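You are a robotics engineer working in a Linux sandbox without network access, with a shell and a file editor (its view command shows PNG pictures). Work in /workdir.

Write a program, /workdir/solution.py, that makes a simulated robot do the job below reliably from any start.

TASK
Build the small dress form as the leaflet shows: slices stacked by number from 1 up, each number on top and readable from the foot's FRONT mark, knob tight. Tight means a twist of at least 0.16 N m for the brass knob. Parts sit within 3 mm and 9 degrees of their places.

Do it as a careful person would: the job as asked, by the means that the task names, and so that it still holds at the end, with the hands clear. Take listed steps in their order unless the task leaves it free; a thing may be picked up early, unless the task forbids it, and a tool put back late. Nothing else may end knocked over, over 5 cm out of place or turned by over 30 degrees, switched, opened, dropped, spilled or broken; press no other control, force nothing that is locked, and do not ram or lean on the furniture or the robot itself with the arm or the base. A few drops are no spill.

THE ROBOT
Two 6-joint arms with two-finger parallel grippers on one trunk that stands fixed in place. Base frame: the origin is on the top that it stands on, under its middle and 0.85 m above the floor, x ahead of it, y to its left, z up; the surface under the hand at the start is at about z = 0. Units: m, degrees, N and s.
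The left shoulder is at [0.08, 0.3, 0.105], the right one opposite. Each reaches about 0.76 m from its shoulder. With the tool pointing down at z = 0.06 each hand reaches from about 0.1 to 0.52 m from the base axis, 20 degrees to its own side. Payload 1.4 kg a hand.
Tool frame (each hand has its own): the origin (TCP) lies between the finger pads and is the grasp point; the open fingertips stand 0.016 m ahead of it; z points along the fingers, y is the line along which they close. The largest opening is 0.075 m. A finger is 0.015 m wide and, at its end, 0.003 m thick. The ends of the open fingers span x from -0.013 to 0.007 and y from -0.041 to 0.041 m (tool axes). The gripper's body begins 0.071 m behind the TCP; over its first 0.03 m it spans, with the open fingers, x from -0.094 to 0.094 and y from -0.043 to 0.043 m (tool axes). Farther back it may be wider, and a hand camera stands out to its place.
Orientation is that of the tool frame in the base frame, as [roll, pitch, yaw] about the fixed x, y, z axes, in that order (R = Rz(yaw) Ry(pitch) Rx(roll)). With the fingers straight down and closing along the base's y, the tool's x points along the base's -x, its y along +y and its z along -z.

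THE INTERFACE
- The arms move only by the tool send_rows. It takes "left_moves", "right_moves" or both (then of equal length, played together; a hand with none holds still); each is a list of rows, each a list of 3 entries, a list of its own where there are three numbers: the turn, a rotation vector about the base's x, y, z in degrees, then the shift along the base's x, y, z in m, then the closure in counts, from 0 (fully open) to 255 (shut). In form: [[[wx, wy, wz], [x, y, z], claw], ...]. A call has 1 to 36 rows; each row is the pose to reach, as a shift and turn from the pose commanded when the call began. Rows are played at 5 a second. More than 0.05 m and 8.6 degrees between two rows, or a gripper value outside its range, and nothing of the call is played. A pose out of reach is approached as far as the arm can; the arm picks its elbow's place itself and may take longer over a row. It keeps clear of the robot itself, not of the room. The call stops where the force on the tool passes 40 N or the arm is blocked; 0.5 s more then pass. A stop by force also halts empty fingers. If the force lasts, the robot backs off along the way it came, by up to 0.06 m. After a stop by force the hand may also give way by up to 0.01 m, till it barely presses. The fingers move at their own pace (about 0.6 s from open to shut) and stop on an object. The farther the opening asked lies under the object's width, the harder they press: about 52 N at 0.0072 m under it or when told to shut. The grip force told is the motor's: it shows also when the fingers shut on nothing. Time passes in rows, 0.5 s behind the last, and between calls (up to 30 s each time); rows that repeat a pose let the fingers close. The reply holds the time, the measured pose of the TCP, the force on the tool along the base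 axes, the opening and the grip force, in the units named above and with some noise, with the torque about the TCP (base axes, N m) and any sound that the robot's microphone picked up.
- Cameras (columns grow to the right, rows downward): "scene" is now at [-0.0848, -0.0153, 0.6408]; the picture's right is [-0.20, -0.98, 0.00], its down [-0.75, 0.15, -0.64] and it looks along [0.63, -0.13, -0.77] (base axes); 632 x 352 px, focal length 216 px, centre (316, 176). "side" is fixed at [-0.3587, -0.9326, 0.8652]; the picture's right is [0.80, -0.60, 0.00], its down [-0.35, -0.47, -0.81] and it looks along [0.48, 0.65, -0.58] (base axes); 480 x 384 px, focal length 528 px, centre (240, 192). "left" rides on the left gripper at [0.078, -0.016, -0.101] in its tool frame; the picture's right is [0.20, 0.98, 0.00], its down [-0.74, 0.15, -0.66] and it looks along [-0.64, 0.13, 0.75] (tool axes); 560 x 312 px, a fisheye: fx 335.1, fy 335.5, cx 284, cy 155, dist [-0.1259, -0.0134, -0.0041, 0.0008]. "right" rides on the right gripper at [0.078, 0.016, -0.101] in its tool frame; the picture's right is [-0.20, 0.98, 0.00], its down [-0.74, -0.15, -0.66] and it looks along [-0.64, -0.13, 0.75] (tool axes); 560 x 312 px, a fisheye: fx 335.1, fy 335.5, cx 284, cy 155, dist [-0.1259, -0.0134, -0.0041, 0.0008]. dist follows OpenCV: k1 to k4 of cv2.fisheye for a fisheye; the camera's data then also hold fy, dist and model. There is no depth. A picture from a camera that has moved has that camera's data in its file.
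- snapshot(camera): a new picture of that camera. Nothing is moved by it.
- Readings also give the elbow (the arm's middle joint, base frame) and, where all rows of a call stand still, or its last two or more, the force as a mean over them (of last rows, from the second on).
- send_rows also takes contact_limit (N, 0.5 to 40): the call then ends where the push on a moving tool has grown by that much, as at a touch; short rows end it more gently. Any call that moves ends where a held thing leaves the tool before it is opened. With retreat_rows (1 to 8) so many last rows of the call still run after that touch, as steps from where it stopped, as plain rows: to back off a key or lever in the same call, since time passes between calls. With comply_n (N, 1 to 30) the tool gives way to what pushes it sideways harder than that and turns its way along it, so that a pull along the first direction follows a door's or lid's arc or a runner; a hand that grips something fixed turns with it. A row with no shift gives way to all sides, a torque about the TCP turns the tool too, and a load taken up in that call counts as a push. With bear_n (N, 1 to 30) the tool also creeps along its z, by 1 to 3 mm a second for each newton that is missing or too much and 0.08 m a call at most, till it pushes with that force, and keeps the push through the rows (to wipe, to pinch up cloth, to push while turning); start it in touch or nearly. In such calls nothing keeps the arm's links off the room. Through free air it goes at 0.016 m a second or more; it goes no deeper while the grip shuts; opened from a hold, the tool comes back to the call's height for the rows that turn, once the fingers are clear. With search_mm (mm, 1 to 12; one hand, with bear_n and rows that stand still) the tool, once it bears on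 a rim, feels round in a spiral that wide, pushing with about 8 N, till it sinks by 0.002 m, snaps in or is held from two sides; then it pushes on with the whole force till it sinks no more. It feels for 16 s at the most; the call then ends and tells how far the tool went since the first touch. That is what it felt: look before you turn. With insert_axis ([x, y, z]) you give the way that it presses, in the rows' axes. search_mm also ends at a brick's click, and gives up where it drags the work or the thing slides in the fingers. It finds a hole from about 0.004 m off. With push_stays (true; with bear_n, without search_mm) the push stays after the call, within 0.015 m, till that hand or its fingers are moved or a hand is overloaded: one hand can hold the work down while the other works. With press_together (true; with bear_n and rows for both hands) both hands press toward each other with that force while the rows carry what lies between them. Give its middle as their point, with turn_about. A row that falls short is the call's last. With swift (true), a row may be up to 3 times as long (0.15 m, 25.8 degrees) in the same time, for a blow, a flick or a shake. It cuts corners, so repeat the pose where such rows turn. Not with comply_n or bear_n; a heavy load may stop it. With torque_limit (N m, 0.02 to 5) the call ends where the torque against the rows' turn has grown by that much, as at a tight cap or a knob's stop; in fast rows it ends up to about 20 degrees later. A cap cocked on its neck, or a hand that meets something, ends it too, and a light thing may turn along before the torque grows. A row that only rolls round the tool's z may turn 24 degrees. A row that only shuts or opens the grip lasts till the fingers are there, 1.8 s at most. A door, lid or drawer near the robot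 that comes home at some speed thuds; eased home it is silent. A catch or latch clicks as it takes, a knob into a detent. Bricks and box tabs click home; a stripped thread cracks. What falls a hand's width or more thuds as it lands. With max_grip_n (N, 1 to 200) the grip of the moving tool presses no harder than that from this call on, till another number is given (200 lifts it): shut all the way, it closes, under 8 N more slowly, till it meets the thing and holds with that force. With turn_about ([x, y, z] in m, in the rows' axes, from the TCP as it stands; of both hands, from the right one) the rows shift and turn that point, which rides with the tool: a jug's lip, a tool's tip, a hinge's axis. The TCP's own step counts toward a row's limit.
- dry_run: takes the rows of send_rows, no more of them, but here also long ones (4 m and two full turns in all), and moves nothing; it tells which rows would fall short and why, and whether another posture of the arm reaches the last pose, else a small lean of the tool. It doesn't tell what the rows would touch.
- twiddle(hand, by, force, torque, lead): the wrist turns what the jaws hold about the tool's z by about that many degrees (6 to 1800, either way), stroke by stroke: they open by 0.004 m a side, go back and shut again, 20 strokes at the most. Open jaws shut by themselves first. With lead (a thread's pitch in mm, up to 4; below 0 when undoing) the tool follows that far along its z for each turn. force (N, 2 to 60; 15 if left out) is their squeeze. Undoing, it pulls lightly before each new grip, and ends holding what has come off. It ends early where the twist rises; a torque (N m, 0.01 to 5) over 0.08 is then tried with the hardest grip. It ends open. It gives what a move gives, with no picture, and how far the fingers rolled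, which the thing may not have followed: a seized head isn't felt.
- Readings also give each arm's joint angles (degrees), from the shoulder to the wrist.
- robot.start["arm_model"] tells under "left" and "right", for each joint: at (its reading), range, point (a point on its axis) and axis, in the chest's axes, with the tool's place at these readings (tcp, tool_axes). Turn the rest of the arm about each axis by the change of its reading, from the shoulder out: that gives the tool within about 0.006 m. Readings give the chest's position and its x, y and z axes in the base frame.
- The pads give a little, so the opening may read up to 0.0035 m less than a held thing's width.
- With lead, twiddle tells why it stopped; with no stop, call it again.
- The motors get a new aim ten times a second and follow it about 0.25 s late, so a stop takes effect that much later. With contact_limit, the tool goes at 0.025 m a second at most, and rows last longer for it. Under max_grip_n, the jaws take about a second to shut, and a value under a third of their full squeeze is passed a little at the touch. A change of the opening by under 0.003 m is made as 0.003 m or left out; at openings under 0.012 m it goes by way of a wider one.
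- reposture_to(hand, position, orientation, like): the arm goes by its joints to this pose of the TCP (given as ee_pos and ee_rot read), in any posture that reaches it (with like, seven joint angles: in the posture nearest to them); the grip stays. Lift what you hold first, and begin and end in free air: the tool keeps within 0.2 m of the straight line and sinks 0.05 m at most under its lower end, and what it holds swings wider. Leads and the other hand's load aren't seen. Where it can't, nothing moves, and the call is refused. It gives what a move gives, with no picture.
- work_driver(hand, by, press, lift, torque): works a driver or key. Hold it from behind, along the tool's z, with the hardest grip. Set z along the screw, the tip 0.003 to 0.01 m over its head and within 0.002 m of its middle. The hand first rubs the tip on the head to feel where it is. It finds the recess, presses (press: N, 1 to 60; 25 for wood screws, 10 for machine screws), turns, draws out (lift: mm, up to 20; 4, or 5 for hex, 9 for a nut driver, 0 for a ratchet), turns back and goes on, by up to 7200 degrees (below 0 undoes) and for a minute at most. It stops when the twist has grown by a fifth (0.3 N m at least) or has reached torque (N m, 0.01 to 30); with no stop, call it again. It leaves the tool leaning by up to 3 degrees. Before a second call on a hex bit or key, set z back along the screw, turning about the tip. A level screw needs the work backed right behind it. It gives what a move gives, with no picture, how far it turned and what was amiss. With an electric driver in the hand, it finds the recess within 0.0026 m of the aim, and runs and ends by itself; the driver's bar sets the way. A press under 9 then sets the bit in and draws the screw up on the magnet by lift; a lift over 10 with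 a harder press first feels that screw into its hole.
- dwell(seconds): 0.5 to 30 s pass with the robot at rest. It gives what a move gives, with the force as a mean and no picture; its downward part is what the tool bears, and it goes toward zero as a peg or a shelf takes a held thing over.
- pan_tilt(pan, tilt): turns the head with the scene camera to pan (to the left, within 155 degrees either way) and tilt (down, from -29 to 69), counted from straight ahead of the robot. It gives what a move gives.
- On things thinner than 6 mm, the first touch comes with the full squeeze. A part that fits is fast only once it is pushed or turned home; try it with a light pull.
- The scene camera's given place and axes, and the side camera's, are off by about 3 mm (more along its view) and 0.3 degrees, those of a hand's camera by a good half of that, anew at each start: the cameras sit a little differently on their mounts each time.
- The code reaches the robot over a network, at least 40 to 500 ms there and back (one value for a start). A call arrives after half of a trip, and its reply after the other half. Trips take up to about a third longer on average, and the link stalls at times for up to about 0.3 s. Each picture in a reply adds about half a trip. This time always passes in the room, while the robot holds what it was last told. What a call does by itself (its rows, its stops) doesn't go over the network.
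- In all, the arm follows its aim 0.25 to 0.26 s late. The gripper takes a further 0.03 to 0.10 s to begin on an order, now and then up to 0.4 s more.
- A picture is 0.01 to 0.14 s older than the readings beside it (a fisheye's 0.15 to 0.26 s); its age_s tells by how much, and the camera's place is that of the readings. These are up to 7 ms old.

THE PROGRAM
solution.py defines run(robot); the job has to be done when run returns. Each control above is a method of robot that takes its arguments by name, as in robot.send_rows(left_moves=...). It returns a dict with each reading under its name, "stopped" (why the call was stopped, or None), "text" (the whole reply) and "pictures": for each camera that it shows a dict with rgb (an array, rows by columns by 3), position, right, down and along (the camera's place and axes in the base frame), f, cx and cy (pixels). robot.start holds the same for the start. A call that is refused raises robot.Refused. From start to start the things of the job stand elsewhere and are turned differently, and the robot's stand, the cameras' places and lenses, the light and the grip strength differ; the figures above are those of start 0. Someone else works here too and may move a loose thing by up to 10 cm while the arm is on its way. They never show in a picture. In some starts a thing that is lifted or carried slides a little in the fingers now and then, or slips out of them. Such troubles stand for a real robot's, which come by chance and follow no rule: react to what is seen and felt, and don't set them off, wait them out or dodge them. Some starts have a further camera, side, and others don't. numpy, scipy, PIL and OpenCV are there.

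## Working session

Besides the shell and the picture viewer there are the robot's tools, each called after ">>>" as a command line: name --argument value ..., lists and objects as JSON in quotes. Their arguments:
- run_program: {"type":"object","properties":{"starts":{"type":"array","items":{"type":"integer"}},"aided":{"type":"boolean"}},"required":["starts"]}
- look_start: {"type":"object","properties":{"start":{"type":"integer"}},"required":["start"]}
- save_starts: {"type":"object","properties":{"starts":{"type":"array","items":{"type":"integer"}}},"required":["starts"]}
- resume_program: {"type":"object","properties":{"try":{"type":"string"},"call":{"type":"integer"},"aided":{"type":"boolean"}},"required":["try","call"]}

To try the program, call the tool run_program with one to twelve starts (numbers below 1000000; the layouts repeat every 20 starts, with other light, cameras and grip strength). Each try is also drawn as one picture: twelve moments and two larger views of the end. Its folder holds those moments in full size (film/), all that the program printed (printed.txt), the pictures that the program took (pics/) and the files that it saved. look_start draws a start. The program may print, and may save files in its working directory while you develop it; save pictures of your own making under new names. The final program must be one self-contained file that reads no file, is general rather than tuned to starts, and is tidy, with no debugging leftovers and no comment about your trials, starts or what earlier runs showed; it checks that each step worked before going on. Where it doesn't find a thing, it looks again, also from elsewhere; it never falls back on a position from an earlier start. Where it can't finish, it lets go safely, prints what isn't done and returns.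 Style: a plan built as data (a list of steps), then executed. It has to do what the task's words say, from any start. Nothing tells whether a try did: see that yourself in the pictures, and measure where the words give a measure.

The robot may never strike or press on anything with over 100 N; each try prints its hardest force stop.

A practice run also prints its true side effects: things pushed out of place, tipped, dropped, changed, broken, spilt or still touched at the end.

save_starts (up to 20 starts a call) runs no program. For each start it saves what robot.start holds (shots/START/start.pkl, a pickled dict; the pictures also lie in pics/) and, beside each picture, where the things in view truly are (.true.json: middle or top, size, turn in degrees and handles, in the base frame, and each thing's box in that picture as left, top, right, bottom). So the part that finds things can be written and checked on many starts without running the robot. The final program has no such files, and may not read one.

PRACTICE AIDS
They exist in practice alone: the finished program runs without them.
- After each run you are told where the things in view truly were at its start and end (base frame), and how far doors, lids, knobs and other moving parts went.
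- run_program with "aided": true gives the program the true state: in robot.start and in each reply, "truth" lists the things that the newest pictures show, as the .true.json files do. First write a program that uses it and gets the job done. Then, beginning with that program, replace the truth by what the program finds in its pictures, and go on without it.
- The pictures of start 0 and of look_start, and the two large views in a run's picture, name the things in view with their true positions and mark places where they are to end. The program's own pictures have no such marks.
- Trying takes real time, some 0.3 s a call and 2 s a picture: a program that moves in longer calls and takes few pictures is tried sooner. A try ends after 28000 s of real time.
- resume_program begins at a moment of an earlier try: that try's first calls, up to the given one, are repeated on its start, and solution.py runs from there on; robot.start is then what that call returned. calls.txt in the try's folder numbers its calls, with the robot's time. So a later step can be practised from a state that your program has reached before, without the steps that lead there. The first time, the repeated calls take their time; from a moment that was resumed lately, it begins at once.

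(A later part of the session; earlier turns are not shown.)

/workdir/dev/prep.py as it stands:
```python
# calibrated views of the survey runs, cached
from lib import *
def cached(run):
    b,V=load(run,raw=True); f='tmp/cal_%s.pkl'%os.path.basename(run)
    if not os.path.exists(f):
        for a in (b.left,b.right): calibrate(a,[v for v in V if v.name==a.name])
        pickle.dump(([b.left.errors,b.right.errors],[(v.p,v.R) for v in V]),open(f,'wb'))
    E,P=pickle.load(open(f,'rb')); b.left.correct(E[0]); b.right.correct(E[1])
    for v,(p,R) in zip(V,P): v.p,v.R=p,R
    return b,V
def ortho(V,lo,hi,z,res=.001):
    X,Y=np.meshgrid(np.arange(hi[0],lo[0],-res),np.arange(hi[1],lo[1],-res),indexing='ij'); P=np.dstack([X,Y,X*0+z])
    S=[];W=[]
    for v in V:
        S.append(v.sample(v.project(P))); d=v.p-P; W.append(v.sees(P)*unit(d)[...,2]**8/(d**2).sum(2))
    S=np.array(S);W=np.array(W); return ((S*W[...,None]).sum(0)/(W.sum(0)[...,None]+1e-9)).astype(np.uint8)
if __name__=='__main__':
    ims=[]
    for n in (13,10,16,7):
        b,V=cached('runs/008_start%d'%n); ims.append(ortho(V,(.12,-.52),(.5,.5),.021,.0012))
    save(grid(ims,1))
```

```bash
cd /workdir; cat src/60_handling.py
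```

```text
# ---------------------------------------------------------------- looking for things and moving them

SIDES = {"left": ([0.13, -0.08], [0.47, 0.49]), "right": ([0.13, -0.49], [0.47, 0.06])}
PATCHES = np.array([[x, y] for x in (0.2, 0.38) for y in (-0.38, -0.13, 0.13, 0.38)])
LEANING_VIEWS = [(0.03, 30, (0, 45, 90)), (0.05, 55, (90, 45, 0)), (0.17, 55, (0, 45, 90)), (0.29, 55, (90, 45, 10))]
RISE = 0.05             # how far above its place a thing is carried to and from
SPARE_PLACES = np.array([[x, y, MAT] for x in (0.24, 0.31, 0.38) for y in (-0.36, -0.29, -0.22, 0.22, 0.29, 0.36)])


def grasp_of(thing, heading, lean, depth):
    """Tool poses in a thing's own axes, with the fingertips so deep under its top."""
    angle = np.radians(lean)
    tips = 0.016 * np.cos(angle) + 0.007 * np.abs(np.sin(angle))
    behind = 0.008 * np.sin(angle)
    return [0, thing.bulge, 0] + (tips - depth)[..., None] * UP - behind[..., None] * ahead(heading), tool(heading, lean)


def rising(R):
    """The way up that keeps between the fingers' planes."""
    return unit(UP - R[..., 1] * R[..., 2:, 1])


class Bench(Space):
    """Knows where the things are, and moves the loose ones about."""

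    def __init__(self, bot):
        super().__init__(bot)
        self.fixed, self.lost = {"foot", "block"}, {}
        self.blocked = []       # tool poses at which the fingers did not get around a thing

    def arm_for(self, p):
        return self.bot.left if p[1] > 0 else self.bot.right

    def look_over(self, arm, low, high, count):
        self.park(self.other(arm))
        arm.grip(OPEN)
        views = []
        for q in self.vantages(arm, level_grid(low, high, 0.03, 0.02).reshape(-1, 3), count):
            self.travel(arm, q)
            views.append(arm.look())
        return views

    def remember(self, views, low, high):
        """Note what views show between two corners."""
        found, held = recognise(views, low, high), [arm.held.name for arm in self.bot.arms if arm.held is not None]
        spine = None if "spine" in [*self.things, *held] else find_spine(views, low, high)
        if spine is not None:
            self.things.update(spine=spine, block=BLOCK.at(spine.p * [1, 1, 0] + BLOCK.size[2] * UP, yawed(yaw_of(spine.R))))
            self.unknown = []
        for name, thing in found.items():
            taken = any(np.linalg.norm((thing.p - other.p) * [1, 1, 2]) < 0.015 for other in self.things.values() if other.name != name)
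            if not taken and name not in held and (name not in self.things or name not in self.fixed and thing.support > 0.7):
                self.things[name] = thing
        note("found", {name: round(float(thing.support), 2) for name, thing in found.items()})

    def survey(self, side):
        """Calibrate an arm on its side of the bench, with the foot's underside as the common zero, and see what is there."""
        arm, (low, high) = getattr(self.bot, side), SIDES[side]
        views = self.look_over(arm, low, high, 16)
        leaning = [self.peer(arm, np.array([0.3, 0.0, z]), -arm.side * heading, [lean])
                   for z, lean, headings in LEANING_VIEWS for heading in headings]
        calibrate(arm, views + leaning)
        views += leaning[:3]
        foot = recognise(views, [0.15, -0.15], [0.42, 0.12]).get("foot")
        if foot is None:
            raise Trouble("the foot was not found")
        shift = self.things.get("foot", foot).p * [1, 1, 0] - foot.bottom()
        arm.correct(arm.errors + np.r_[np.zeros(12), shift * 1e3, 0, 0])
        for view in views:
            view.p = view.p + shift
        self.things.setdefault("foot", foot.moved(shift, np.eye(3)))
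        self.remember(views, low, high)
        note("survey", side, arm.errors, "shift", shift * 1e3, "foot", foot.p * 1e3, yaw_of(foot.R), foot.support)

    def search(self, name):
        """Look for a thing around its last place, then patch by patch."""
        if name in self.things:
            self.lost[name] = self.things.pop(name).p
        last = self.lost.get(name, PATCHES[4])[:2]
        for middle in [last, *sorted(PATCHES, key=lambda patch: np.linalg.norm(patch - last))]:
            low, high = np.maximum(middle - 0.13, [0.06, -0.54]), np.minimum(middle + 0.13, [0.55, 0.53])
            self.remember(self.look_over(self.arm_for(middle), low, high, 6), low, high)
            if name in self.things:
                return
        raise Trouble("the %s was not found" % name)

    def relook(self, arm, name, heading):
        """Look at a loose thing from just above it; if it has gone, find it again and give False."""
        thing = self.things[name]
        self.park(self.other(arm))
        arm.grip(OPEN)
        views = [self.peer(arm, thing.p, heading, [0, 20, -15])]
        spread = [0.01, 0.01, 0.002, 0, 0, 0.2] if thing.tilt() < 4 else [0.004, 0.004, 0.002, 0.05, 0.05, 0.1]
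        seen = max((fit(thing, views, spread, reaches) for reaches in ((12, 8, 5, 3, 2, 2), (5, 3, 2, 2))),
                   key=lambda guess: guess.support)
        note("relook", name, "%.2f" % seen.support, seen.p * 1e3, "%.1f" % yaw_of(seen.R), "by", (seen.p - thing.p) * 1e3, thing=seen)
        if seen.support < 0.56:
            self.search(name)
            return False
        upright = readable(seen, views)
        seen.face_down = upright.face_down = bool(seen.mark) and lettering(upright, views) < BLANK
        self.things[name] = seen if seen.face_down else upright
        return self.things[name].R[:, 0] @ thing.R[:, 0] > 0

    def take(self, arm, name, grasp):
        """Pick a thing up with the tool at a pose given in the thing's axes."""
        thing = self.things[name]
        p, R = thing.p + thing.R @ grasp[0], thing.R @ grasp[1]
        arm.grip(thing.gape())
        self.reach(arm, p + RISE * rising(R), R)
        arm.way_out = p + RISE * rising(R), R
        arm.move(p, R, step=0.008, settle=True)
        note("at", name, (arm.pose()[0] - p) * 1e3)
        if arm.gap() > 0.004:
            self.blocked.append((p, R))
            raise Trouble("the fingers did not get around the %s" % name)
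        self.grip(arm, name)
        self.back_off(arm)

    def grip(self, arm, name):
        """Shut the fingers on a thing, which they centre and square up."""
        thing = self.things[name]
        if abs(arm.grip(0, rows=4) + 0.001 - thing.size[1]) > 0.004:
            raise Trouble("the fingers missed the %s" % name)
        held = arm.hold(thing)
        note("grip", name, arm.width(), held.p * 1e3)
        square = turn(np.cross(held.R[:, 2], unit(held.R[:, 2] * [1, 0, 1])))
        arm.held = held.moved(held.middle() * [1, 0, 1] - square @ held.middle(), square)
        arm.origin, arm.load = self.things.pop(name), thing.weight

    def back_off(self, arm):
        way_out, arm.way_out = arm.way_out, None
        arm.move(*way_out, step=0.012)

    def gauge(self, arm):
        """See how far a thing has slid up or down in the fingers."""
        thing = arm.carried()
        seen = locate(thing, arm.look(), [0.0003, 0.0003, 0.002, 0.003, 0.003, 0.003], [0], range(-9, 5))
        note("gauge", seen.name, "%.2f" % seen.support, (seen.p - thing.p) * 1e3, thing=seen)
        if seen.support > 0.62:
            arm.hold(thing.moved((seen.p - thing.p) * UP, np.eye(3)))

    def release(self, arm):
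        """Open the fingers and give what they held, placed on the bench."""
        thing = arm.carried()
        arm.held, arm.load = None, 0.0
        arm.follow([arm.joints()])
        arm.grip(thing.gape())
        return thing

    def put(self, arm, goal):
        """Set what a hand holds down so that it lies like goal."""
        self.reach(arm, *arm.holding(goal.p + RISE * UP, goal.R))
        arm.way_out = arm.holding(goal.p + RISE * UP, goal.R)
        arm.move(*arm.holding(goal.p + 0.005 * UP, goal.R), step=0.01, settle=True)
        levels = np.arange(-0.004, -goal.bottom()[2] - 0.009, -0.004)
        level = arm.lower(lambda level: arm.holding(goal.p + level * UP, goal.R), levels, 0.003)
        thing = self.release(arm)
        note("put", goal.name, (thing.p - goal.p) * 1e3)
        self.things[goal.name] = goal.at(np.r_[thing.p[:2], goal.p[2] + level * (level < -0.005)], goal.R)
        self.back_off(arm)

    def turn_over(self, arm):
        """Tip a slice that a leaning hand holds well past upright, low over a free place, and let it fall on over."""
        x, y, heading = combinations(np.arange(0.18, 0.42, 0.03), np.arange(-0.36, 0.2, 0.03), np.arange(0, 360, 15))
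        p, R = np.c_[x, y, 0 * x + 0.07], tool(heading, -63.0 + 0 * x)
        landing = p * [1, 1, 0] + 0.025 * ahead(heading)
        room = np.minimum(self.gaps(landing + MAT * UP) - arm.held.size[0] / 2, 0.04)
        options = np.flatnonzero(room > min(room.max() - 0.01, 0.015))
        gaps = np.min([self.room_at(arm, p[options] + rise * UP, R[options], width=OPEN, floor=-1)[1] for rise in (0, RISE)], 0)
        best = options[np.argmax(np.minimum(gaps, 0.03) + 0.3 * room[options])]
        note("turn over", p[best], heading[best], room[best], gaps.max())
        self.reach(arm, p[best] + RISE * UP, R[best])
        arm.way_out = arm.pose()
        arm.move(p[best], R[best], step=0.01)
        name = self.release(arm).name
        self.lost[name] = landing[best]
        self.back_off(arm)
        self.search(name)

    def transfer(self, arm, thing, p, yaw):
        """The roomiest grasp by which an arm can set a thing upright at p, turned as near to yaw as may be.

        Gives its merit, the grasp and the thing as it would then lie. A tall thing that leans may also be
        taken with level fingers, which right it as they shut.
        """
        leaning = thing.tilt() > 8
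        tall = thing.size[2] > 0.015
        headings, leans, depths, righting = combinations(
            np.arange(0, 360, 10 if thing.round() else 180), [0, 15, 25, 33, 42, -15, -28],
            [0.016, 0.011, 0.007] if tall else [thing.size[2] - 0.002], [0, 1] if leaning and tall else [0])
        at, axes = grasp_of(thing, headings, leans, depths)
        roll = turn(-(righting * (ahead(headings + 90) @ thing.R[2]))[:, None] * ahead(headings))
        middle = -thing.size[2] / 2 * UP
        picks, turns = middle + np.einsum("nij,nj->ni", roll, at - middle), roll @ axes
        how = dict(width=thing.gape(), but=[thing.name])

        def gaps(p, R, floor):
            heights = [(0, -1), (RISE / 2, -1), (RISE, -1), (0, floor - 0.008)]
            return np.min([self.room_at(arm, p + rise * rising(R), R, floor=z, **how)[1] for rise, z in heights], 0)

        poses = thing.p + picks @ thing.R.T, thing.R @ turns
        picking = gaps(*poses, 0.002 if leaning else thing.bottom()[2])
        merits = np.minimum(picking, 0.008) - 4e-5 * np.abs(leans) - 0.001 * righting - 0.3 * (depths.max() - depths)
        for where, how_turned in self.blocked:
            merits -= 0.006 * (np.linalg.norm(poses[0] - where, axis=1) + 0.03 * np.linalg.norm(poses[1] - how_turned, axis=(1, 2)) < 0.01)
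        best = np.argsort(-merits)[:24]
        options = []
        for miss in np.arange(0, 360, 15.0):
            R, off = yawed(yaw + miss), abs(wrap(miss, thing.period()))
            putting = gaps(p + at[best] @ R.T, R @ axes[best], p[2] - thing.size[2])
            total = merits[best] + np.minimum(putting - 0.005, 0) - 0.006 * (off > 0) - 4e-5 * off
            i = best[np.argmax(total)]
            options.append((total.max(), (picks[i], turns[i]), thing.at(p, R)))
        return max(options, key=lambda option: option[0])

    def carry(self, name, p, yaw):
        """Move a thing to p with whichever arm suits, turning it toward yaw; from an awkward place, to a better one first."""
        thing, near = self.things[name], self.arm_for(self.things[name].p)
        spare = sorted(SPARE_PLACES[self.gaps(SPARE_PLACES, [name]) > thing.size[0] / 2 + 0.01] + thing.size[2] * UP,
                       key=lambda place: np.linalg.norm(place - thing.p))
        options = []
        for arm, place, cost in [(near, p, 0), (self.other(near), p, 0), *[(near, place, 0.008) for place in spare[:4]]]:
            self.park(self.other(arm))
            merit, grasp, goal = self.transfer(arm, thing, place, yaw)
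            options.append((merit - cost, arm, grasp, goal))
            if merit > -0.012:
                break
        merit, arm, grasp, goal = max(options, key=lambda option: option[0])
        if merit < -0.03:
            raise Trouble("no way to take hold of the %s" % name)
        heading = yaw_of(self.things[name].R @ grasp[1]) + 180
        note("carry", name, arm.name, "merit %.1f" % (merit * 1e3), "heading %.0f" % wrap(heading), "lean %.0f" % -np.degrees(np.arcsin((self.things[name].R @ grasp[1])[2, 0])), "roll %.0f" % np.degrees(np.arcsin((self.things[name].R @ grasp[1])[2, 1])), "to yaw %.0f" % yaw_of(goal.R))
        if self.relook(arm, name, heading):
            self.take(arm, name, grasp)
            self.put(arm, goal)
```

```bash
cd /workdir; cat src/70_building.py
```

```text
# ---------------------------------------------------------------- building the dress form

SOCKET = 0.028          # depth of the foot's socket
PLAY_ON_STUD = 0.0035   # of a part's hole
LEAN = 57.0             # of a hand that threads: its body then passes beside the spine
KNOB_GRASP = np.array(52.0), 0.017      # lean and depth
STROKE = 80.0           # degrees that the wrist can turn the knob in one go
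SEATED = 0.1            # N m by which the twist grows when the knob meets the cap
TIGHT = 0.22            # N m to which it is then tightened
PRESS = 9.0             # N with which the foot is held down meanwhile
TIPS = np.array([0.005, 0.0, 0.016])    # where the fingers touch it, in tool axes
DIPS = np.array([[-1.5, -1.5, 0], [-3, -3, -1], [0, 0, -1], [1, -3, 0], [-3, 1, 0], [2, 2, 0]])     # mm, tried in turn
STAGES = np.array([[x, y, 0] for x in (0.15, 0.165, 0.41) for y in (0.03, 0.06, 0.0, 0.09, -0.04)])


class Builder(Bench):
    """The steps of the job. The right hand does all the work on the spine.

    A part taken from above cannot pass down the tall spine. So each is first laid on the knob, which
    serves as a stand until its own turn comes, and is then taken again with a leaning hand.
    """

    def __init__(self, bot):
        super().__init__(bot)
        self.hand, self.stacked = bot.right, []
        self.offsets = [np.zeros(3)]        # from where the right hand holds parts to where the left camera sees them

    def heading(self):
        """The way along the foot in which the hand points when it works on the spine."""
        return 60 + wrap(yaw_of(self.things["foot"].R) - 60, 180)

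    def grasp_heading(self, part):
        """The way in a part's own axes in which the hand points when it threads it; round parts leave it the roomier side."""
        return self.heading() - yaw_of(self.things["foot"].R) - 15 * part.round()

    def draw_spine(self):
        """Take the spine out of its block."""
        arm = self.hand
        if "spine" not in self.things:
            self.search("spine")
        self.relook(arm, "foot", self.heading() - 45)
        spine = self.things["spine"]
        azimuth = arm.true.azimuth(spine.p)
        heading = azimuth + wrap(yaw_of(spine.R) - azimuth, 90)
        p, R = spine.bottom() + 0.102 * UP - 0.008 * ahead(heading), tool(heading, 62.0)
        self.reach(arm, p - 0.07 * ahead(heading), R)
        seen = locate(spine, arm.look(), [0.002, 0.002, 0, 0.003, 0.003, 0], ups=[0])
        note("sight", "%.2f" % seen.support, (seen.p - spine.p) * 1e3, thing=seen)
        if seen.support < 0.5:
            self.lost["spine"] = self.things.pop("spine").p
            raise Trouble("the spine has gone from its place")
        self.things["spine"] = spine.at(seen.p, yawed(heading))
        arm.way_out, p = arm.pose(), p + seen.p - spine.p
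        arm.move(p, R, step=0.012, settle=True)
        self.grip(arm, "spine")
        arm.held.bare, arm.way_out = spine.size[2], None
        arm.move(p + 0.03 * UP, R, step=0.005)
        arm.move(p + 0.075 * UP, R, step=0.01)

    def watch_end(self):
        """Let the left camera tell how the held spine stands over the socket; gives by how much that was news."""
        foot, spine = self.things["foot"], self.hand.carried()
        views = [self.peer(self.bot.left, foot.p + 0.02 * UP, heading, [20, 35, 5]) for heading in (-45, -125)]
        pairs = [(locate(foot, view, [0.003, 0.003, 0.003, 0, 0, 0.02]),
                  locate(spine, view, [0.004, 0.004, 0.003, 0.04, 0.04, 0.02], ups=range(-15, 16, 3))) for view in views]
        if max(hole.support for hole, _ in pairs) < 0.6:
            self.lost["foot"] = self.things.pop("foot").p
            raise Trouble("the foot has gone from its place")
        end, top = (foot.p + triangulated(views, foot.p, [seen.bottom() + up * seen.R[:, 2] - hole.p for hole, seen in pairs])
                    for up in (0, 0.08))
        axes = turn(np.cross(spine.R[:, 2], unit(top - end))) @ spine.R
        self.hand.hold(spine.at(end + spine.size[2] * axes[:, 2], axes))
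        note("watch", ["%.2f %.2f" % (a.support, b.support) for a, b in pairs], "end", (end - spine.bottom()) * 1e3, "turn", np.degrees(rotvec(axes @ spine.R.T)), thing=self.hand.carried())
        return np.linalg.norm(end - spine.bottom())

    def sees_planted(self, spine):
        """Whether the top of the held spine is as low as it is when the spine stands on the socket's floor."""
        view = self.peer(self.bot.left, spine.p, -30, [55, 62])
        self.park(self.bot.left)
        seen = locate(spine.topmost(), view, [0.003, 0.003, 0.003, 0.02, 0.02, 0.03], ups=range(-6, 34, 3))
        note("planted", "%.2f" % seen.support, (seen.p - spine.p) * 1e3, thing=seen)
        return seen.p[2] - spine.p[2] < SOCKET / 2

    def plant(self):
        """Tilt the spine so that a corner dips into the foot's socket, slide that to the socket's corner and right it."""
        arm = self.hand
        if "spine" in self.fixed:
            return
        if "foot" not in self.things:
            self.search("foot")
        if arm.held is None:
            self.draw_spine()
        socket, axes = self.things["foot"].p, yawed(self.heading())
        planted = SPINE.at(socket + (SPINE.size[2] - SOCKET) * UP, axes)

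        def pose(bottom, tilt=0.0):
            R = axes @ turn(np.radians(tilt) * np.array([-1, 1, 0]))
            return arm.holding(socket + axes @ bottom / 1e3 + arm.held.size[2] * R[:, 2], R)

        def depth():
            return socket[2] - arm.carried().bottom()[2]

        self.reach(arm, *pose([0, 0, 45]))
        for offset in DIPS:
            for _ in range(3):
                arm.way_out = pose([0, 0, 45])
                arm.move(*pose([0, 0, 15]), step=0.01, settle=True)
                if self.watch_end() < 0.005:
                    break
            self.park(self.bot.left)
            end, push = arm.held.bottom(), axes @ [0.5, 0.5, -0.5]
            arm.move(*pose(offset + [-2.5, -2.5, 7], 8), step=0.01, settle=True)
            arm.bear(arm.line(*pose(offset + [-2.5, -2.5, -3], 8), 0.001))
            note("   dip", (arm.carried().bottom() - socket) @ axes * 1e3)
            arm.bear(arm.line(*pose(offset + [4, 4, -4], 8), 0.0005), push, end, linger=0)
            note("   slid", (arm.carried().bottom() - socket) @ axes * 1e3)
            arm.bear(arm.line(*pose(offset + [2, 2, -10]), 0.002), push, end)
            note("insert", offset, (arm.carried().bottom() - socket) @ axes * 1e3)
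            if depth() > 0.005:
                arm.bear(arm.line(*pose(offset + [1, 1, -SOCKET * 1e3]), 0.001), -0.5 * UP, end)
                note("   depth %.1f" % (depth() * 1e3))
                if depth() > 0.02 and self.sees_planted(planted):
                    break
            arm.bear(arm.line(*pose(offset + [0, 0, 15]), 0.002))
        else:
            raise Trouble("the spine did not go into the socket")
        self.release(arm)
        self.things["spine"] = planted
        self.fixed.add("spine")
        self.withdraw()

    def behind(self, p, R):
        """A pose of the open hand clear of the spine, behind one that is around it."""
        return p - 0.075 * unit(R[:, 2] * [1, 1, 0]) + 0.01 * UP, R

    def withdraw(self):
        self.hand.way_out = self.behind(*self.hand.pose())
        self.back_off(self.hand)

    def find_all(self):
        for part in STACK + [KNOB]:
            if part.name not in self.things:
                self.search(part.name)

    def stage(self, name):
        """The freest place and heading for taking a part off the knob, the present place if that will do."""
        place, swing = combinations(np.arange(len(STAGES)), [15, -10, 40])
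        p = STAGES[place.astype(int)]
        heading = self.hand.true.azimuth(p) + swing
        self.park(self.bot.left)
        hand = self.room_at(self.hand, p + 0.036 * UP, tool(heading, LEAN + 0 * swing), width=OPEN, but=["knob", name], floor=-1)[1]
        free = np.minimum(hand, self.gaps(p + 0.01 * UP, but=["knob", name]) - 0.05)
        best = np.argmax(np.minimum(free, 0.012) + 0.008 * (np.linalg.norm((p - self.things["knob"].p)[:, :2], axis=1) < 0.012))
        return p[best], heading[best]

    def lay_out(self, name):
        """Get a part onto the knob (the knob: onto the bench), turned so that the leaning hand can take it."""
        for _ in range(10):
            if not {name, "knob"} <= set(self.things):
                self.find_all()
            place, heading = self.stage(name)
            part, knob = self.things[name], self.things["knob"]
            yaw = heading - self.grasp_heading(part)
            on_knob = part is knob or np.linalg.norm(part.bottom() - knob.p) < 0.012
            if np.linalg.norm(knob.bottom() - place) > 0.012 and (part is knob or not on_knob):
                self.carry("knob", place + knob.size[2] * UP, 0.0)
            elif not on_knob:
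                arm = self.arm_for(part.p)
                if self.relook(arm, "knob", arm.true.azimuth(knob.p)):
                    self.carry(name, self.things["knob"].p + part.size[2] * UP, yaw)
            elif part is not knob and abs(wrap(yaw_of(part.R) - yaw, part.period())) > 12:
                self.carry(name, knob.p + part.size[2] * UP, yaw)
            elif self.relook(self.hand, name, heading):
                part = self.things[name]
                part.R = part.R @ yawed(wrap(yaw_of(part.R) - yaw, part.period()) - yaw_of(part.R) + yaw)
                return
        raise Trouble("the %s could not be laid out" % name)

    def fetch(self, name):
        """Take a part with a leaning hand, its number on top."""
        for _ in range(4):
            self.lay_out(name)
            part = self.things[name]
            grasp = KNOB_GRASP if name == "knob" else (np.array(LEAN), min(part.size[2] + 0.001, 0.015))
            self.take(self.hand, name, grasp_of(part, self.grasp_heading(part), *grasp))
            if not part.face_down:
                return
            self.turn_over(self.hand)
        raise Trouble("the %s lies on its face" % name)

    def on_spine(self, level, swing=0.0, aside=(0, 0, 0)):
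        """The hand's pose that has the held part's underside at a level above the spine's shoulder."""
        foot, top = self.things["foot"], self.things["spine"].p
        axis = unit(top - foot.p + SOCKET * UP)
        R = turn(np.cross(UP, axis)) @ yawed(swing) @ foot.R
        return self.hand.holding(top + (level + self.hand.held.size[2]) * axis + foot.R @ aside, R)

    def watch_top(self):
        """Let both hands' cameras tell where the spine's top is under the held part; gives how far off it is."""
        spine, part = self.things["spine"], self.hand.carried()
        views = [self.hand.look(), self.peer(self.bot.left, spine.p + 0.012 * UP, -30, [55, 62])]
        self.hand.mask(views[1])
        seen = locate(part.moved(np.median(self.offsets, 0), np.eye(3)), views[1],
                      [0.001, 0.001, 0.002, 0.01, 0.01, 0.01], (-2, 0, 2), (-2, 0, 2))
        self.offsets.append(seen.p - part.p)
        tops = [locate(spine, view, [0.002, 0.002, 0.002, 0.01, 0.01, 0.03]) for view in views]
        if max(top.support for top in tops) < 0.6:
            raise Trouble("the spine is not where it should stand")
        for view in views:
            view.p[2] = spine.p[2]
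        miss = triangulated(views, spine.p, np.array([tops[0].p - part.bottom(), tops[1].p - seen.bottom()]) * [1, 1, 0])
        spine.p = np.r_[(part.bottom() + miss)[:2], spine.p[2]]
        note("miss", miss * 1e3, "top", (spine.p - self.things["foot"].p)[:2] * 1e3, "%.2f %.2f %.2f" % (seen.support, tops[0].support, tops[1].support), (seen.p - part.p) * 1e3, thing=part)
        note("spine", thing=spine)
        return np.linalg.norm(miss)

    def thread(self, name, level):
        """Take a part and bring it over the stud, down to a level."""
        arm, foot, spine = self.hand, self.things["foot"], self.things["spine"]
        self.fetch(name)
        spine.p = np.r_[foot.p[:2], spine.p[2]]
        over = self.on_spine(STUD + arm.held.size[1] / 2 + 0.006 - arm.held.size[2] / 2)
        self.reach(arm, *over)
        self.gauge(arm)
        arm.way_out = over
        for guess in (0, 0, 0.003, -0.003):
            for _ in range(3):
                arm.move(*self.on_spine(STUD + 0.007), step=0.01, settle=True)
                if self.watch_top() < 0.0022:
                    break
            spine.p = spine.p + guess * foot.R[:, 0]
            reached = arm.lower(self.on_spine, np.arange(0.006, level - 0.008, -0.006), 0.005)
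            if level < reached < 0.006:
                for aside in (PLAY_ON_STUD, -PLAY_ON_STUD, 0):
                    arm.bear(arm.line(*self.on_spine(0.006, aside=[aside, aside, 0]), 0.001))
                reached = arm.lower(self.on_spine, [-0.005, level - 0.006], 0.005)
            for swing in (4.0, -4.0):
                if level < reached < 0.006:
                    note("   swing", swing)
                    arm.bear(arm.line(*self.on_spine(level - 0.003, swing), 0.002))
                    reached = arm.lower(self.on_spine, [level - 0.006], 0.005)
            if reached < level:
                return
            arm.bear(arm.line(*self.on_spine(STUD + 0.007), 0.003))
        raise Trouble("the %s did not go onto the spine" % name)

    def seated(self):
        """The next part as it lies when it is stacked."""
        part, foot = STACK[len(self.stacked)], self.things["foot"]
        return part.at(foot.p + sum(other.size[2] for other in self.stacked + [part]) * UP, foot.R)

    def sees_seated(self, part):
        """Whether a part that left the fingers has slid down the spine."""
        self.park(self.bot.left)
        view = self.peer(self.hand, part.p, self.heading() - 20, [45, 35, 57])
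        seen = locate(part, view, [0.002, 0.002, 0.002, 0.01, 0.01, 0.03])
        note("seated?", part.name, "%.2f" % seen.support, (seen.p - part.p) * 1e3, thing=seen)
        return seen.support > 0.72

    def stack(self, name):
        """Thread a part onto the spine and slide it down onto the one before."""
        if name in self.fixed:
            return
        arm, spine, part = self.hand, self.things["spine"], self.seated()
        seat = part.bottom()[2] - spine.p[2]
        if name in self.things or not self.sees_seated(part):
            self.thread(name, -0.005)
            levels = np.linspace(-0.012, seat - 0.01, int(-seat / 0.045) + 2)[1:]
            reached = arm.lower(self.on_spine, levels, 0.012)
            note("   seat %.1f" % ((reached - seat) * 1e3))
            if reached > seat + 0.005 or arm.width() < part.size[1] - 0.006:
                raise Trouble("the %s stuck on the spine" % name)
            self.release(arm)
            arm.way_out = self.behind(*arm.pose())
        self.things[name] = part
        self.stacked.append(part)
        self.fixed.add(name)
        spine.bare = min(-seat - part.size[2], 0.2)
        spine.parts = [part.moved(-spine.R.T @ np.r_[part.p[:2], spine.p[2]], spine.R.T) for part in self.stacked]
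        if arm.way_out is not None:
            self.back_off(arm)

    def set_knob(self):
        """Set the knob on the stud."""
        if "knob" in self.fixed:
            return
        self.thread("knob", 0.0105)
        self.release(self.hand)
        self.things["knob"] = KNOB.at(self.stacked[-1].p + (KNOB.size[2] + 0.004) * UP, np.eye(3))
        self.fixed.add("knob")
        self.withdraw()

    def at_knob(self, swing=0.0):
        """The hand's pose around the knob on the stud."""
        knob = self.things["knob"]
        p, R = grasp_of(knob, np.array(self.heading() + swing), *KNOB_GRASP)
        return knob.p + p, R

    def swing(self):
        return wrap(yaw_of(self.hand.pose()[1] @ self.at_knob()[1].T))

    def swing_to(self, last, step, **options):
        """Swing the hand about the knob, step degrees a row."""
        first = self.swing()
        swings = np.linspace(first, last, int(abs(last - first) / step) + 2)[1:]
        aims = np.array([self.hand.true.solve(*self.at_knob(swing)) for swing in swings])
        if self.hand.room(aims).min() < 0:
            raise Trouble("the right hand cannot reach")
        self.hand.follow(aims, **options)

    def resists(self, last, step, torque):
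        """Turn the knob; gives whether its twist grew by a torque before the hand got to a swing."""
        if abs(self.hand.grip(0, rows=4) - KNOB.size[1]) > 0.004:
            raise Trouble("the fingers missed the knob")
        resisted = False
        try:
            self.swing_to(last, step, torque_limit=torque)
        except Trouble:
            resisted = "torque" in str(self.bot.reading["stopped"])
            if not resisted:
                raise
        note("   turned to %.1f" % self.swing(), resisted, self.bot.reading["right_moment"], self.bot.reading["right_force"])
        self.hand.grip(KNOB.gape())
        return resisted

    def steady(self):
        """Hold the foot down with the left fingertips, so that it cannot turn along with the knob."""
        arm, foot = self.bot.left, self.things["foot"]
        self.park(self.hand)
        arm.grip(0.012)
        p, R = grasp_of(foot, *combinations(self.heading() + np.arange(150, 211, 10), [50]), foot.boss)
        p = p + foot.p + 0.41 * foot.size[0] * ahead(self.heading())
        gaps = np.min([self.room_at(arm, p + rise * UP, R, but=["foot"], floor=-1)[1] for rise in (0, 0.015)], 0)
        p, R = p[np.argmax(gaps)], R[np.argmax(gaps)]
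        note("steady", gaps * 1e3)
        way_out = p + 0.015 * UP - 0.03 * R[:, 2], R
        self.reach(arm, *way_out)
        arm.way_out = way_out
        arm.move(p + 0.006 * UP, R, step=0.01)
        arm.bear(arm.line(p, R, 0.002), -0.3 * PRESS * UP, TIPS)
        self.press()
        note("   pressed", (arm.pose()[0] - p) * 1e3, self.bot.reading["left_force"])
        if abs(arm.pose()[0][2] - p[2]) > 0.007:
            raise Trouble("the fingers missed the foot")

    def press(self):
        self.bot.left.bear([self.bot.left.aim], -PRESS * UP, TIPS, linger=0)

    def screw(self):
        """Turn the knob on, stroke by stroke, until it meets the cap; then tighten it slowly."""
        arm, misses = self.hand, 0
        self.steady()
        arm.grip(KNOB.gape())
        self.reach(arm, *self.behind(*self.at_knob(-STROKE / 2)))
        arm.move(*self.at_knob(-STROKE / 2), step=0.012)
        arm.way_out = self.behind(*self.at_knob(-STROKE / 2))
        for _ in range(48):
            self.swing_to(0.0, 8.0)
            if self.resists(-STROKE, 3.5, SEATED):
                self.press()
                self.swing_to(-25.0, 8.0, settle=True)
                if self.resists(-40.0, 0.5, TIGHT):
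                    return
                misses += 1
                if misses > 3:
                    break
        raise Trouble("the knob did not get tight")

    def recover(self):
        """Get both hands out of where they are, lay down the part they hold, and park them."""
        for arm in self.bot.arms:
            if arm.held is not None and arm.width() < arm.held.size[1] - 0.006:
                self.lost[arm.held.name] = arm.pose()[0]
                arm.held, arm.load = None, 0.0
            if arm.held is None:
                arm.grip(arm.width() + 0.016)
            if arm.way_out is not None:
                self.back_off(arm)
        for arm in sorted(self.bot.arms, key=lambda arm: arm.held is not None):
            if arm.held is not None and arm.held.name != "spine":
                self.put(arm, arm.origin)
            if arm.held is None:
                self.park(arm)


PLAN = [("survey", "right"), ("survey", "left"), ("plant",), ("find_all",), *[("stack", part.name) for part in STACK],
        ("set_knob",), ("screw",), ("recover",)]
```

```bash
cd /workdir; cat dev/fake.py dev/e21.py dev/harness.py dev/lib.py
```

```text
# kinematic dry run of the plan on surveyed layouts
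import prep, lib, time, traceback
from prep import *
def things_of(run):
    f='tmp/things_%s.pkl'%run
    b,V=cached('runs/'+run)
    if not os.path.exists(f):
        F=recognise([v for v in V if v.name=='left'],*SIDES['left']); F.update(recognise([v for v in V if v.name=='right'],*SIDES['right']))
        pickle.dump({k:(t.p,t.R) for k,t in F.items()},open(f,'wb'))
    D=pickle.load(open(f,'rb')); T={t.name:t.at(*D[t.name]) for t in [FOOT,KNOB]+STACK if t.name in D}
    tr=V[-1].truth[1]; T['spine']=SPINE.at(np.r_[tr['centre'][:2],.261],yawed(tr['yaw'])); T['block']=Thing('block',[.05]*3).at(np.r_[tr['centre'][:2],.05],np.eye(3))
    if 'column' not in T:
        R=turn(np.radians([0,26,0]))@yawed(25.); T['column']=STACK[0].at(V[-1].truth[2]['centre']+.015*R[:,2],R)
    return b,T
ROWS=[0]; LOW=[1]
def send(self,commands,**k): self.command=commands[-1]; ROWS[0]+=len(commands)+4; return True
def grip(self,width,rows=3,**k):
    ROWS[0]+=7; self._w=width if width else self._want-.001; return self._w
def ffit(thing,views,spread,reaches=()):
    t=thing.changed(np.zeros(6)); t.support=.9; return t
_g=Bench.grip
def bgrip(self,arm,name): arm._want=self.things[name].size[1]; _g(self,arm,name)
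def flower(s,pose,levels,lag):
    l=0 if levels[0]==-.004 else levels[-1]+(.01 if lag>.01 else .002); s.move(*pose(l)); return l
_pinch=Builder.pinch; N=[0]
def pinch(s): s.hand._want=.029; _pinch(s); N[0]+=1
_follow=Arm.follow
def follow(s,aims,settle=False,**k):
    if k and N[0]>=30: N[0]=0; _follow(s,aims[:5]); raise Trouble('x')
    _follow(s,aims,settle)
_sight=Builder.sight; K=[0]
def sight(s,parts):
    K[0]+=1; return _sight(s,parts)+(np.array([.003,.003,0]) if K[0]%3==2 else 0)
def patch():
    Arm.send=send; Arm.grip=grip; Arm.joints=lambda s:s.aim; Arm.width=lambda s:getattr(s,'_w',.075); Arm.look=lambda s:copy.copy(s.eye); Bench.grip=bgrip; Builder.pinch=pinch; Arm.follow=follow; Builder.sight=sight
    _w=Arm.wring; Arm.wring=lambda s,t:(_w(s,t),-.3)[1]
    lib.fit=ffit; lib.locate=lambda t,v,s,*a,**k:ffit(t,v,s); Arm.lower=flower; Arm.look=lambda s:(lambda v:(setattr(v,'p',s.camera(s.aim,s.errors)[0]),v)[1])(copy.copy(s.eye)); lib.readable=lambda t,v:t
    lib.note=lambda *a,**k: print('   ',*a) if a[0] in SHOW else None
SHOW=('stuck','lean','steady') if os.environ.get('Q') else ('carry','stuck','lean')
if __name__=='__main__':
    L=[(run,)+things_of(run) for run in sys.argv[1:]]; patch()
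    for run,b,T in L:
        B=Builder(b); B.things=T; B.unknown=[]; t=time.time(); ROWS[0]=0; print(run)
        try:
            for step in PLAN[2:]: getattr(B,step[0])(*step[1:])
        except Exception: print(step,traceback.format_exc())
        print('  cpu',time.time()-t,'sim',ROWS[0]/5)
_stroke = Builder.stroke
def _stroked(self):
    y0 = TRUTH.setdefault('yaw0', TRUTH['now'][0]['yaw'] if TRUTH['now'] else 0); r = _stroke(self); TRUTH['n'] = TRUTH.get('n', 0) + 1
    if TRUTH['now'] and (r or TRUTH['n'] % 3 == 1):
        self.bot.call('snapshot', camera='scene'); y = truth(0)[1]; truth(1)
        if TRUTH['n'] == 1: TRUTH['yaw0'] = y
        elif abs(wrap(y - y0)) > 20: raise RuntimeError('foot turned')
    return r
Builder.stroke = _stroked
def steps(b, B, first):
    for i, step in list(enumerate(PLAN))[first:]:
        for attempt in range(4):
            print('STEP', i, step, b.reading['time'])
            try:
                getattr(B, step[0])(*step[1:]); break
            except Trouble as trouble:
                print('TROUBLE #%d' % COUNT[0], trouble); b.call('snapshot', camera='scene'); checkpoint(b, (B, i))
                for again in range(3):
                    try: B.recover(); break
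                    except Trouble as trouble: print('TROUBLE in recover #%d' % COUNT[0], trouble)
        else:
            return print('GAVE UP')
        checkpoint(b, (B, i + 1))
    b.call('snapshot', camera='scene')
    print('DONE', b.reading['time'])
def experiment(robot):
    b, (B, i) = restore(robot, '024_start102', 1253)
    b.arms = b.left, b.right; B.lost = {}; B.offsets = [np.zeros(3)]; arm = B.hand
    B.release(arm); B.things['knob'] = KNOB.at(B.stacked[-1].p + (KNOB.size[2] + 0.004) * UP, np.eye(3)); B.fixed.add('knob')
    B.withdraw(); B.park(b.left); B.close_in()
    def look():
        b.call('snapshot', camera='scene'); truth(1); return truth(0)[1]
    def rep(*a): note(*a, 'swing %.1f' % B.swing(), b.reading['right_moment'], b.reading['right_force'], b.reading['right_gripper_width'], b.reading['right_grasp_force'])
    def probe(torques, times, most=99, tw=0):
        for T in torques:
            for _ in range(times):
                if B.swing() < -STROKE: return tw
                tw = -arm.wring(-T); rep('wring', T, 'twist %.2f' % tw)
            if abs(look() - y0) > most: break
        return tw
    y0 = look(); seated = False
    for n in range(45):
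        B.pinch()
        for _ in range(5):
            try:
                arm.follow(B.arc(B.swing(), -STROKE, 3.), torque_limit=.1); rep('stroke', n)
                seated = abs(look() - y0) > 3 or B.swing() > 2.5 - STROKE
                break
            except Trouble:
                rep('stopped', n)
                seated = probe([.2], 3) > .12 or abs(look() - y0) > 3
                if seated or B.swing() < 6 - STROKE: break
        B.let_go(); arm.follow(B.arc(B.swing(), 0., 8.), settle=True)
        if seated: break
    B.pinch(); y0 = look(); probe([.15, .2, .25, .3, .4], 4, 8); B.let_go(); B.withdraw()
    B.relook(arm, 'foot', B.heading() - 45) if False else None
    B.steady(); B.close_in(); B.pinch(); y0 = look(); probe([.2, .3, .4, .5], 5, 10); B.let_go()
    for N in (8, 15):
        arm.follow(B.arc(B.swing(), 0., 8.), settle=True); arm.grip(0, rows=8, max_grip_n=N); rep('grip', N); probe([.2, .3, .4, .5], 3, 10); B.let_go()
    arm.grip(KNOB.gape(), max_grip_n=200); B.withdraw(); B.back_off(b.left)
    try: B.straighten()
    except Trouble as t: print('TROUBLE', t); B.recover()
    look()
    B.steady(); B.close_in(); B.pinch(); y0 = look(); probe([.7, 1., 1.3], 3, 10); B.let_go(); B.withdraw(); B.back_off(b.left); B.recover(); look()
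    print('DONE')
@guarded
def run(robot):
    if robot.start['time'] > 100: return experiment(robot)
    b = Bot(robot); steps(b, Builder(b), 0)


# ---- development harness (not part of the final program)
import pickle, time, traceback, os
np.set_printoptions(precision=2, suppress=True, linewidth=220)
_out = open('out.txt', 'w'); LOG = []; TRUTH = {}; COUNT = [0]
_print = print
def print(*a):
    _out.write(' '.join(str(x) for x in a) + '\n'); _out.flush()
_call = Bot.call
def _logged(self, control, **kw):
    r = _call(self, control, **kw); COUNT[0] += 1
    if 'truth' in r: TRUTH['now'] = r['truth']
    if r.get('stopped'): print('   !! stop', COUNT[0], r['stopped'])
    for k in r:
        if k not in TRUTH['keys'] and k not in ('taken', 'truth') and 'joints allow' not in k and 'mean force' not in k: print('   !! note', COUNT[0], k, ':', str(r[k])[:200])
    LOG.append(('call', COUNT[0], control, {k: v for k, v in r.items() if k not in ('pictures', 'text')}))
    if control == 'snapshot' and kw['camera'] in ('scene', 'side'):
        LOG.append(('fixed', COUNT[0], kw['camera'], {k: v for k, v in r['pictures'][kw['camera']].items() if k != 'rgb'}))
    return r
Bot.call = _logged
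_look = Arm.look
def _looked(self, *a, **k):
    v = _look(self, *a, **k)
    LOG.append(('view', COUNT[0], self.name, dict(links=v.joints, width=self.width(), errors=self.errors.copy())))
    return v
Arm.look = _looked
def state(arm, tag=''):
    r = arm.bot.reading; p, R = arm.pose(); pa, Ra = arm.true.forward(arm.aim)
    print(tag, '#%d' % COUNT[0], 't', r['time'], arm.name, 'at', p * 1e3, 'err', (p - pa) * 1e3, np.degrees(rotvec(R @ Ra.T)), 'F', r[arm.name + '_force'], r[arm.name + '_moment'], 'w', r[arm.name + '_gripper_width'], r[arm.name + '_grasp_force'])
def truth(i, tag='', quiet=False):
    t = TRUTH['now'][i]
    if not quiet: print('   truth', tag, t['name'], t['centre'], t['yaw'], t['tilt'])
    return np.array(t['centre']), t['yaw']
class _P(pickle.Pickler):
    def persistent_id(self, o):
        if isinstance(o, type) and globals().get(o.__name__) is o and o.__module__ == __name__: return o.__name__
class _U(pickle.Unpickler):
    def persistent_load(self, n): return globals()[n]
_follow = Arm.follow
def _followed(self, aims, settle=False, **k):
    _follow(self, aims, settle, **k)
    if settle: LOG.append(('settle', COUNT[0], self.name, dict(aim=self.aim, command=self.command, motors=self.motors(), joints=self.joints(), load=self.load)))
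Arm.follow = _followed
def checkpoint(bot, extra=None):
    robot, bot.robot = bot.robot, None
    with open('state%04d.pkl' % COUNT[0], 'wb') as f: _P(f).dump((bot, extra, COUNT[0], LOG[0]))
    bot.robot = robot
    print('== checkpoint', COUNT[0])
def restore(robot, run, call):
    bot, extra, COUNT[0], LOG[0] = _U(open('/workdir/runs/%s/state%04d.pkl' % (run, call), 'rb')).load()
    TRUTH['keys'] = set(LOG[0][1])
    bot.robot = robot
    return bot, extra
def guarded(f):
    def run(robot):
        TRUTH['now'] = robot.start.get('truth'); TRUTH['keys'] = set(robot.start)
        LOG.append(('start', {k: v for k, v in robot.start.items()}))
        try: f(robot)
        except Exception: print(traceback.format_exc())
        finally: pickle.dump(LOG, open('log.pkl', 'wb'))
    return run
CAL = {13: ([0,-0.22,0.31,3.5,-0.72,-4.53,-0.96,1.18,0.02,0.12,-0.21,0.01,17.8,-1.46,-6.51,0.1,-1.09], [0.01,0.5,-0.36,0.38,0.87,-0.13,-1.05,-0.33,-1.19,-0.04,-0.19,0.01,2.06,2.73,-2.28,0.1,-1.1]),
       10: ([0.01,0.37,-0.65,-1.56,1.43,0.68,1.78,-1.34,-3.52,0.11,-0.22,0.04,-7.27,-3.44,-2.74,0.1,-1.1], [0.01,0.36,-0.17,0.19,2.02,0.81,0.35,2.07,-4.16,0.04,-0.19,-0.07,1.99,5.3,-2.24,0.1,-1.1])}
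def calibrated(robot):
    b = Bot(robot); n = 13 if robot.start['truth'][0]['yaw'] == -84 else 10
    for a, e in zip((b.left, b.right), CAL[n]): a.correct(np.array(e, float))
    return b
NAMES = ['foot', 'spine', 'column', 'hem'] + ['slice %d' % i for i in range(1, 13)]
def note(*a, thing=None, held=None):
    print('#%d' % COUNT[0], *a)
    t = thing if thing is not None else held
    if t is not None: LOG.append(('fit', COUNT[0], a[0], dict(name=t.name, p=t.p, R=t.R, held=held is not None, bare=getattr(t, 'bare', 0), parts=[(x.name, x.p, x.R) for x in getattr(t, 'parts', ())])))
# loads the program's sources for offline work
import pickle, glob, sys, json, os
import numpy as np
np.set_printoptions(precision=2, suppress=True, linewidth=220)
for _f in sorted(glob.glob('/workdir/%s/*.py' % os.environ.get('SRC', 'src'))):
    exec(compile(open(_f).read(), _f, 'exec'), globals())
class FakeRobot:
    def __init__(s, start): s.start = start
def fakebot(n):
    return Bot(FakeRobot(pickle.load(open('/workdir/shots/%d/start.pkl' % n, 'rb'))))
def plot(x, y, xl, yl, size=(560, 260), hl=(), title='', colour=(0, 0, 200), im=None):
    if im is None: im = np.full((size[1], size[0], 3), 255, np.uint8)
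    u = lambda a: ((np.asarray(a, float) - xl[0]) / (xl[1] - xl[0]) * size[0]).astype(int)
    v = lambda a: ((yl[1] - np.asarray(a, float)) / (yl[1] - yl[0]) * size[1]).astype(int)
    for z in hl: cv2.line(im, (0, int(v(z))), (size[0], int(v(z))), (255, 0, 0), 1)
    for a, b in zip(u(x), v(y)): cv2.circle(im, (int(a), int(b)), 1, colour, -1)
    cv2.putText(im, title, (4, 14), 0, .45, (0, 0, 0)); cv2.rectangle(im, (0, 0), (size[0] - 1, size[1] - 1), (0, 0, 0))
    return im
def save(im, name='tmp/m0.png'): cv2.imwrite(name, np.ascontiguousarray(im[..., ::-1]))
def grid(ims, cols):
    ims = list(ims); h = max(i.shape[0] for i in ims); w = max(i.shape[1] for i in ims)
    ims = [np.pad(i if i.ndim == 3 else np.dstack([i] * 3), ((0, h - i.shape[0]), (0, w - i.shape[1]), (0, 0))) for i in ims]
    ims += [ims[0] * 0] * (-len(ims) % cols)
    return np.vstack([np.hstack(ims[i:i + cols]) for i in range(0, len(ims), cols)])
from PIL import Image
def load(run, errors=None, raw=False):
    """bot, list of views (with .name, .call, .truth) of a run made with the harness"""
    L = pickle.load(open(run + '/log.pkl', 'rb')); b = Bot(FakeRobot(L[0][1]))
    fs = sorted([f for f in glob.glob(run + '/pics/*.png') if not os.path.basename(f).startswith('000') and 'scene' not in f], key=lambda f: int(os.path.basename(f).split('_')[0]))
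    fs = [f for f in fs if 'side' not in f]; fs = fs[len(fs) - sum(e[0] == 'view' for e in L):]
    V = []; tr = L[0][1].get('truth')
    for e in L[1:]:
        if e[0] == 'call': tr = e[3].get('truth', tr)
        if e[0] == 'view':
            f = fs[len(V)]; assert e[2] in f
            a = getattr(b, e[2]); a.correct((e[3]['errors'] if len(e[3]['errors']) > 12 and not raw else ERROR_MEAN) if errors is None else errors[e[2]])
            v = View(dict(L[0][1]['pictures'][e[2]], rgb=np.array(Image.open(f).convert('RGB'))))
            a.placed(v, e[3]['links'], e[3]['width']); v.name, v.call, v.truth, v.width, v.file = e[2], e[1], tr, e[3]['width'], f
            V.append(v)
    return b, V
def draw(v, things=(), scale=2, mask=True):
    im = cv2.resize(v.rgb, None, fx=scale, fy=scale, interpolation=cv2.INTER_CUBIC)
    if mask:
        cs = cv2.findContours(cv2.resize(v.free, None, fx=scale, fy=scale, interpolation=0), cv2.RETR_LIST, 1)[0]; cv2.drawContours(im, cs, -1, (255, 255, 0), 1)
    for t in things:
        P, _, s = t.outline(v.p); s = s & v.sees(P)
        for u in (v.project(P[s]) + .5) * scale - .5: cv2.circle(im, tuple((u * 8).round().astype(int).tolist()), 8, (0, 255, 0), -1, cv2.LINE_AA, 3)
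    return im[::-1, ::-1] if v.dist is not None else im
def note(*a,**k): print(*a)
class _U(pickle.Unpickler):
    def persistent_load(self, n): return globals()[n]
def state(run, call):
    bot, extra, _, _ = _U(open('/workdir/runs/%s/state%04d.pkl' % (run, call), 'rb')).load()
    return bot, extra[0]
PARTS={t.name:t for t in STACK+[KNOB,FOOT,SPINE]}
def fits(run):
    out=[]
    for e in pickle.load(open(run+'/log.pkl','rb')):
        if e[0]=='fit':
            d=e[3]; t=PARTS[d['name']].at(d['p'],d['R']); t.call,t.tag,t.held=e[1],e[2],d['held']
            if d['name']=='spine': t.bare=d['bare']; t.parts=[PARTS[n].at(p,R) for n,p,R in d['parts']]
            out.append(t)
    return out
def crop(v,things,point,half=(90,70),scale=3,text=''):
    im=np.ascontiguousarray(draw(v,things,scale,False)); u=(np.array(v.rgb.shape[1::-1])-1-v.project(point[None])[0])*scale
    im=cv2.getRectSubPix(im,(half[0]*2*scale,half[1]*2*scale),tuple(u.tolist())); cv2.putText(im,text,(4,14),0,.5,(255,0,0)); return im
```

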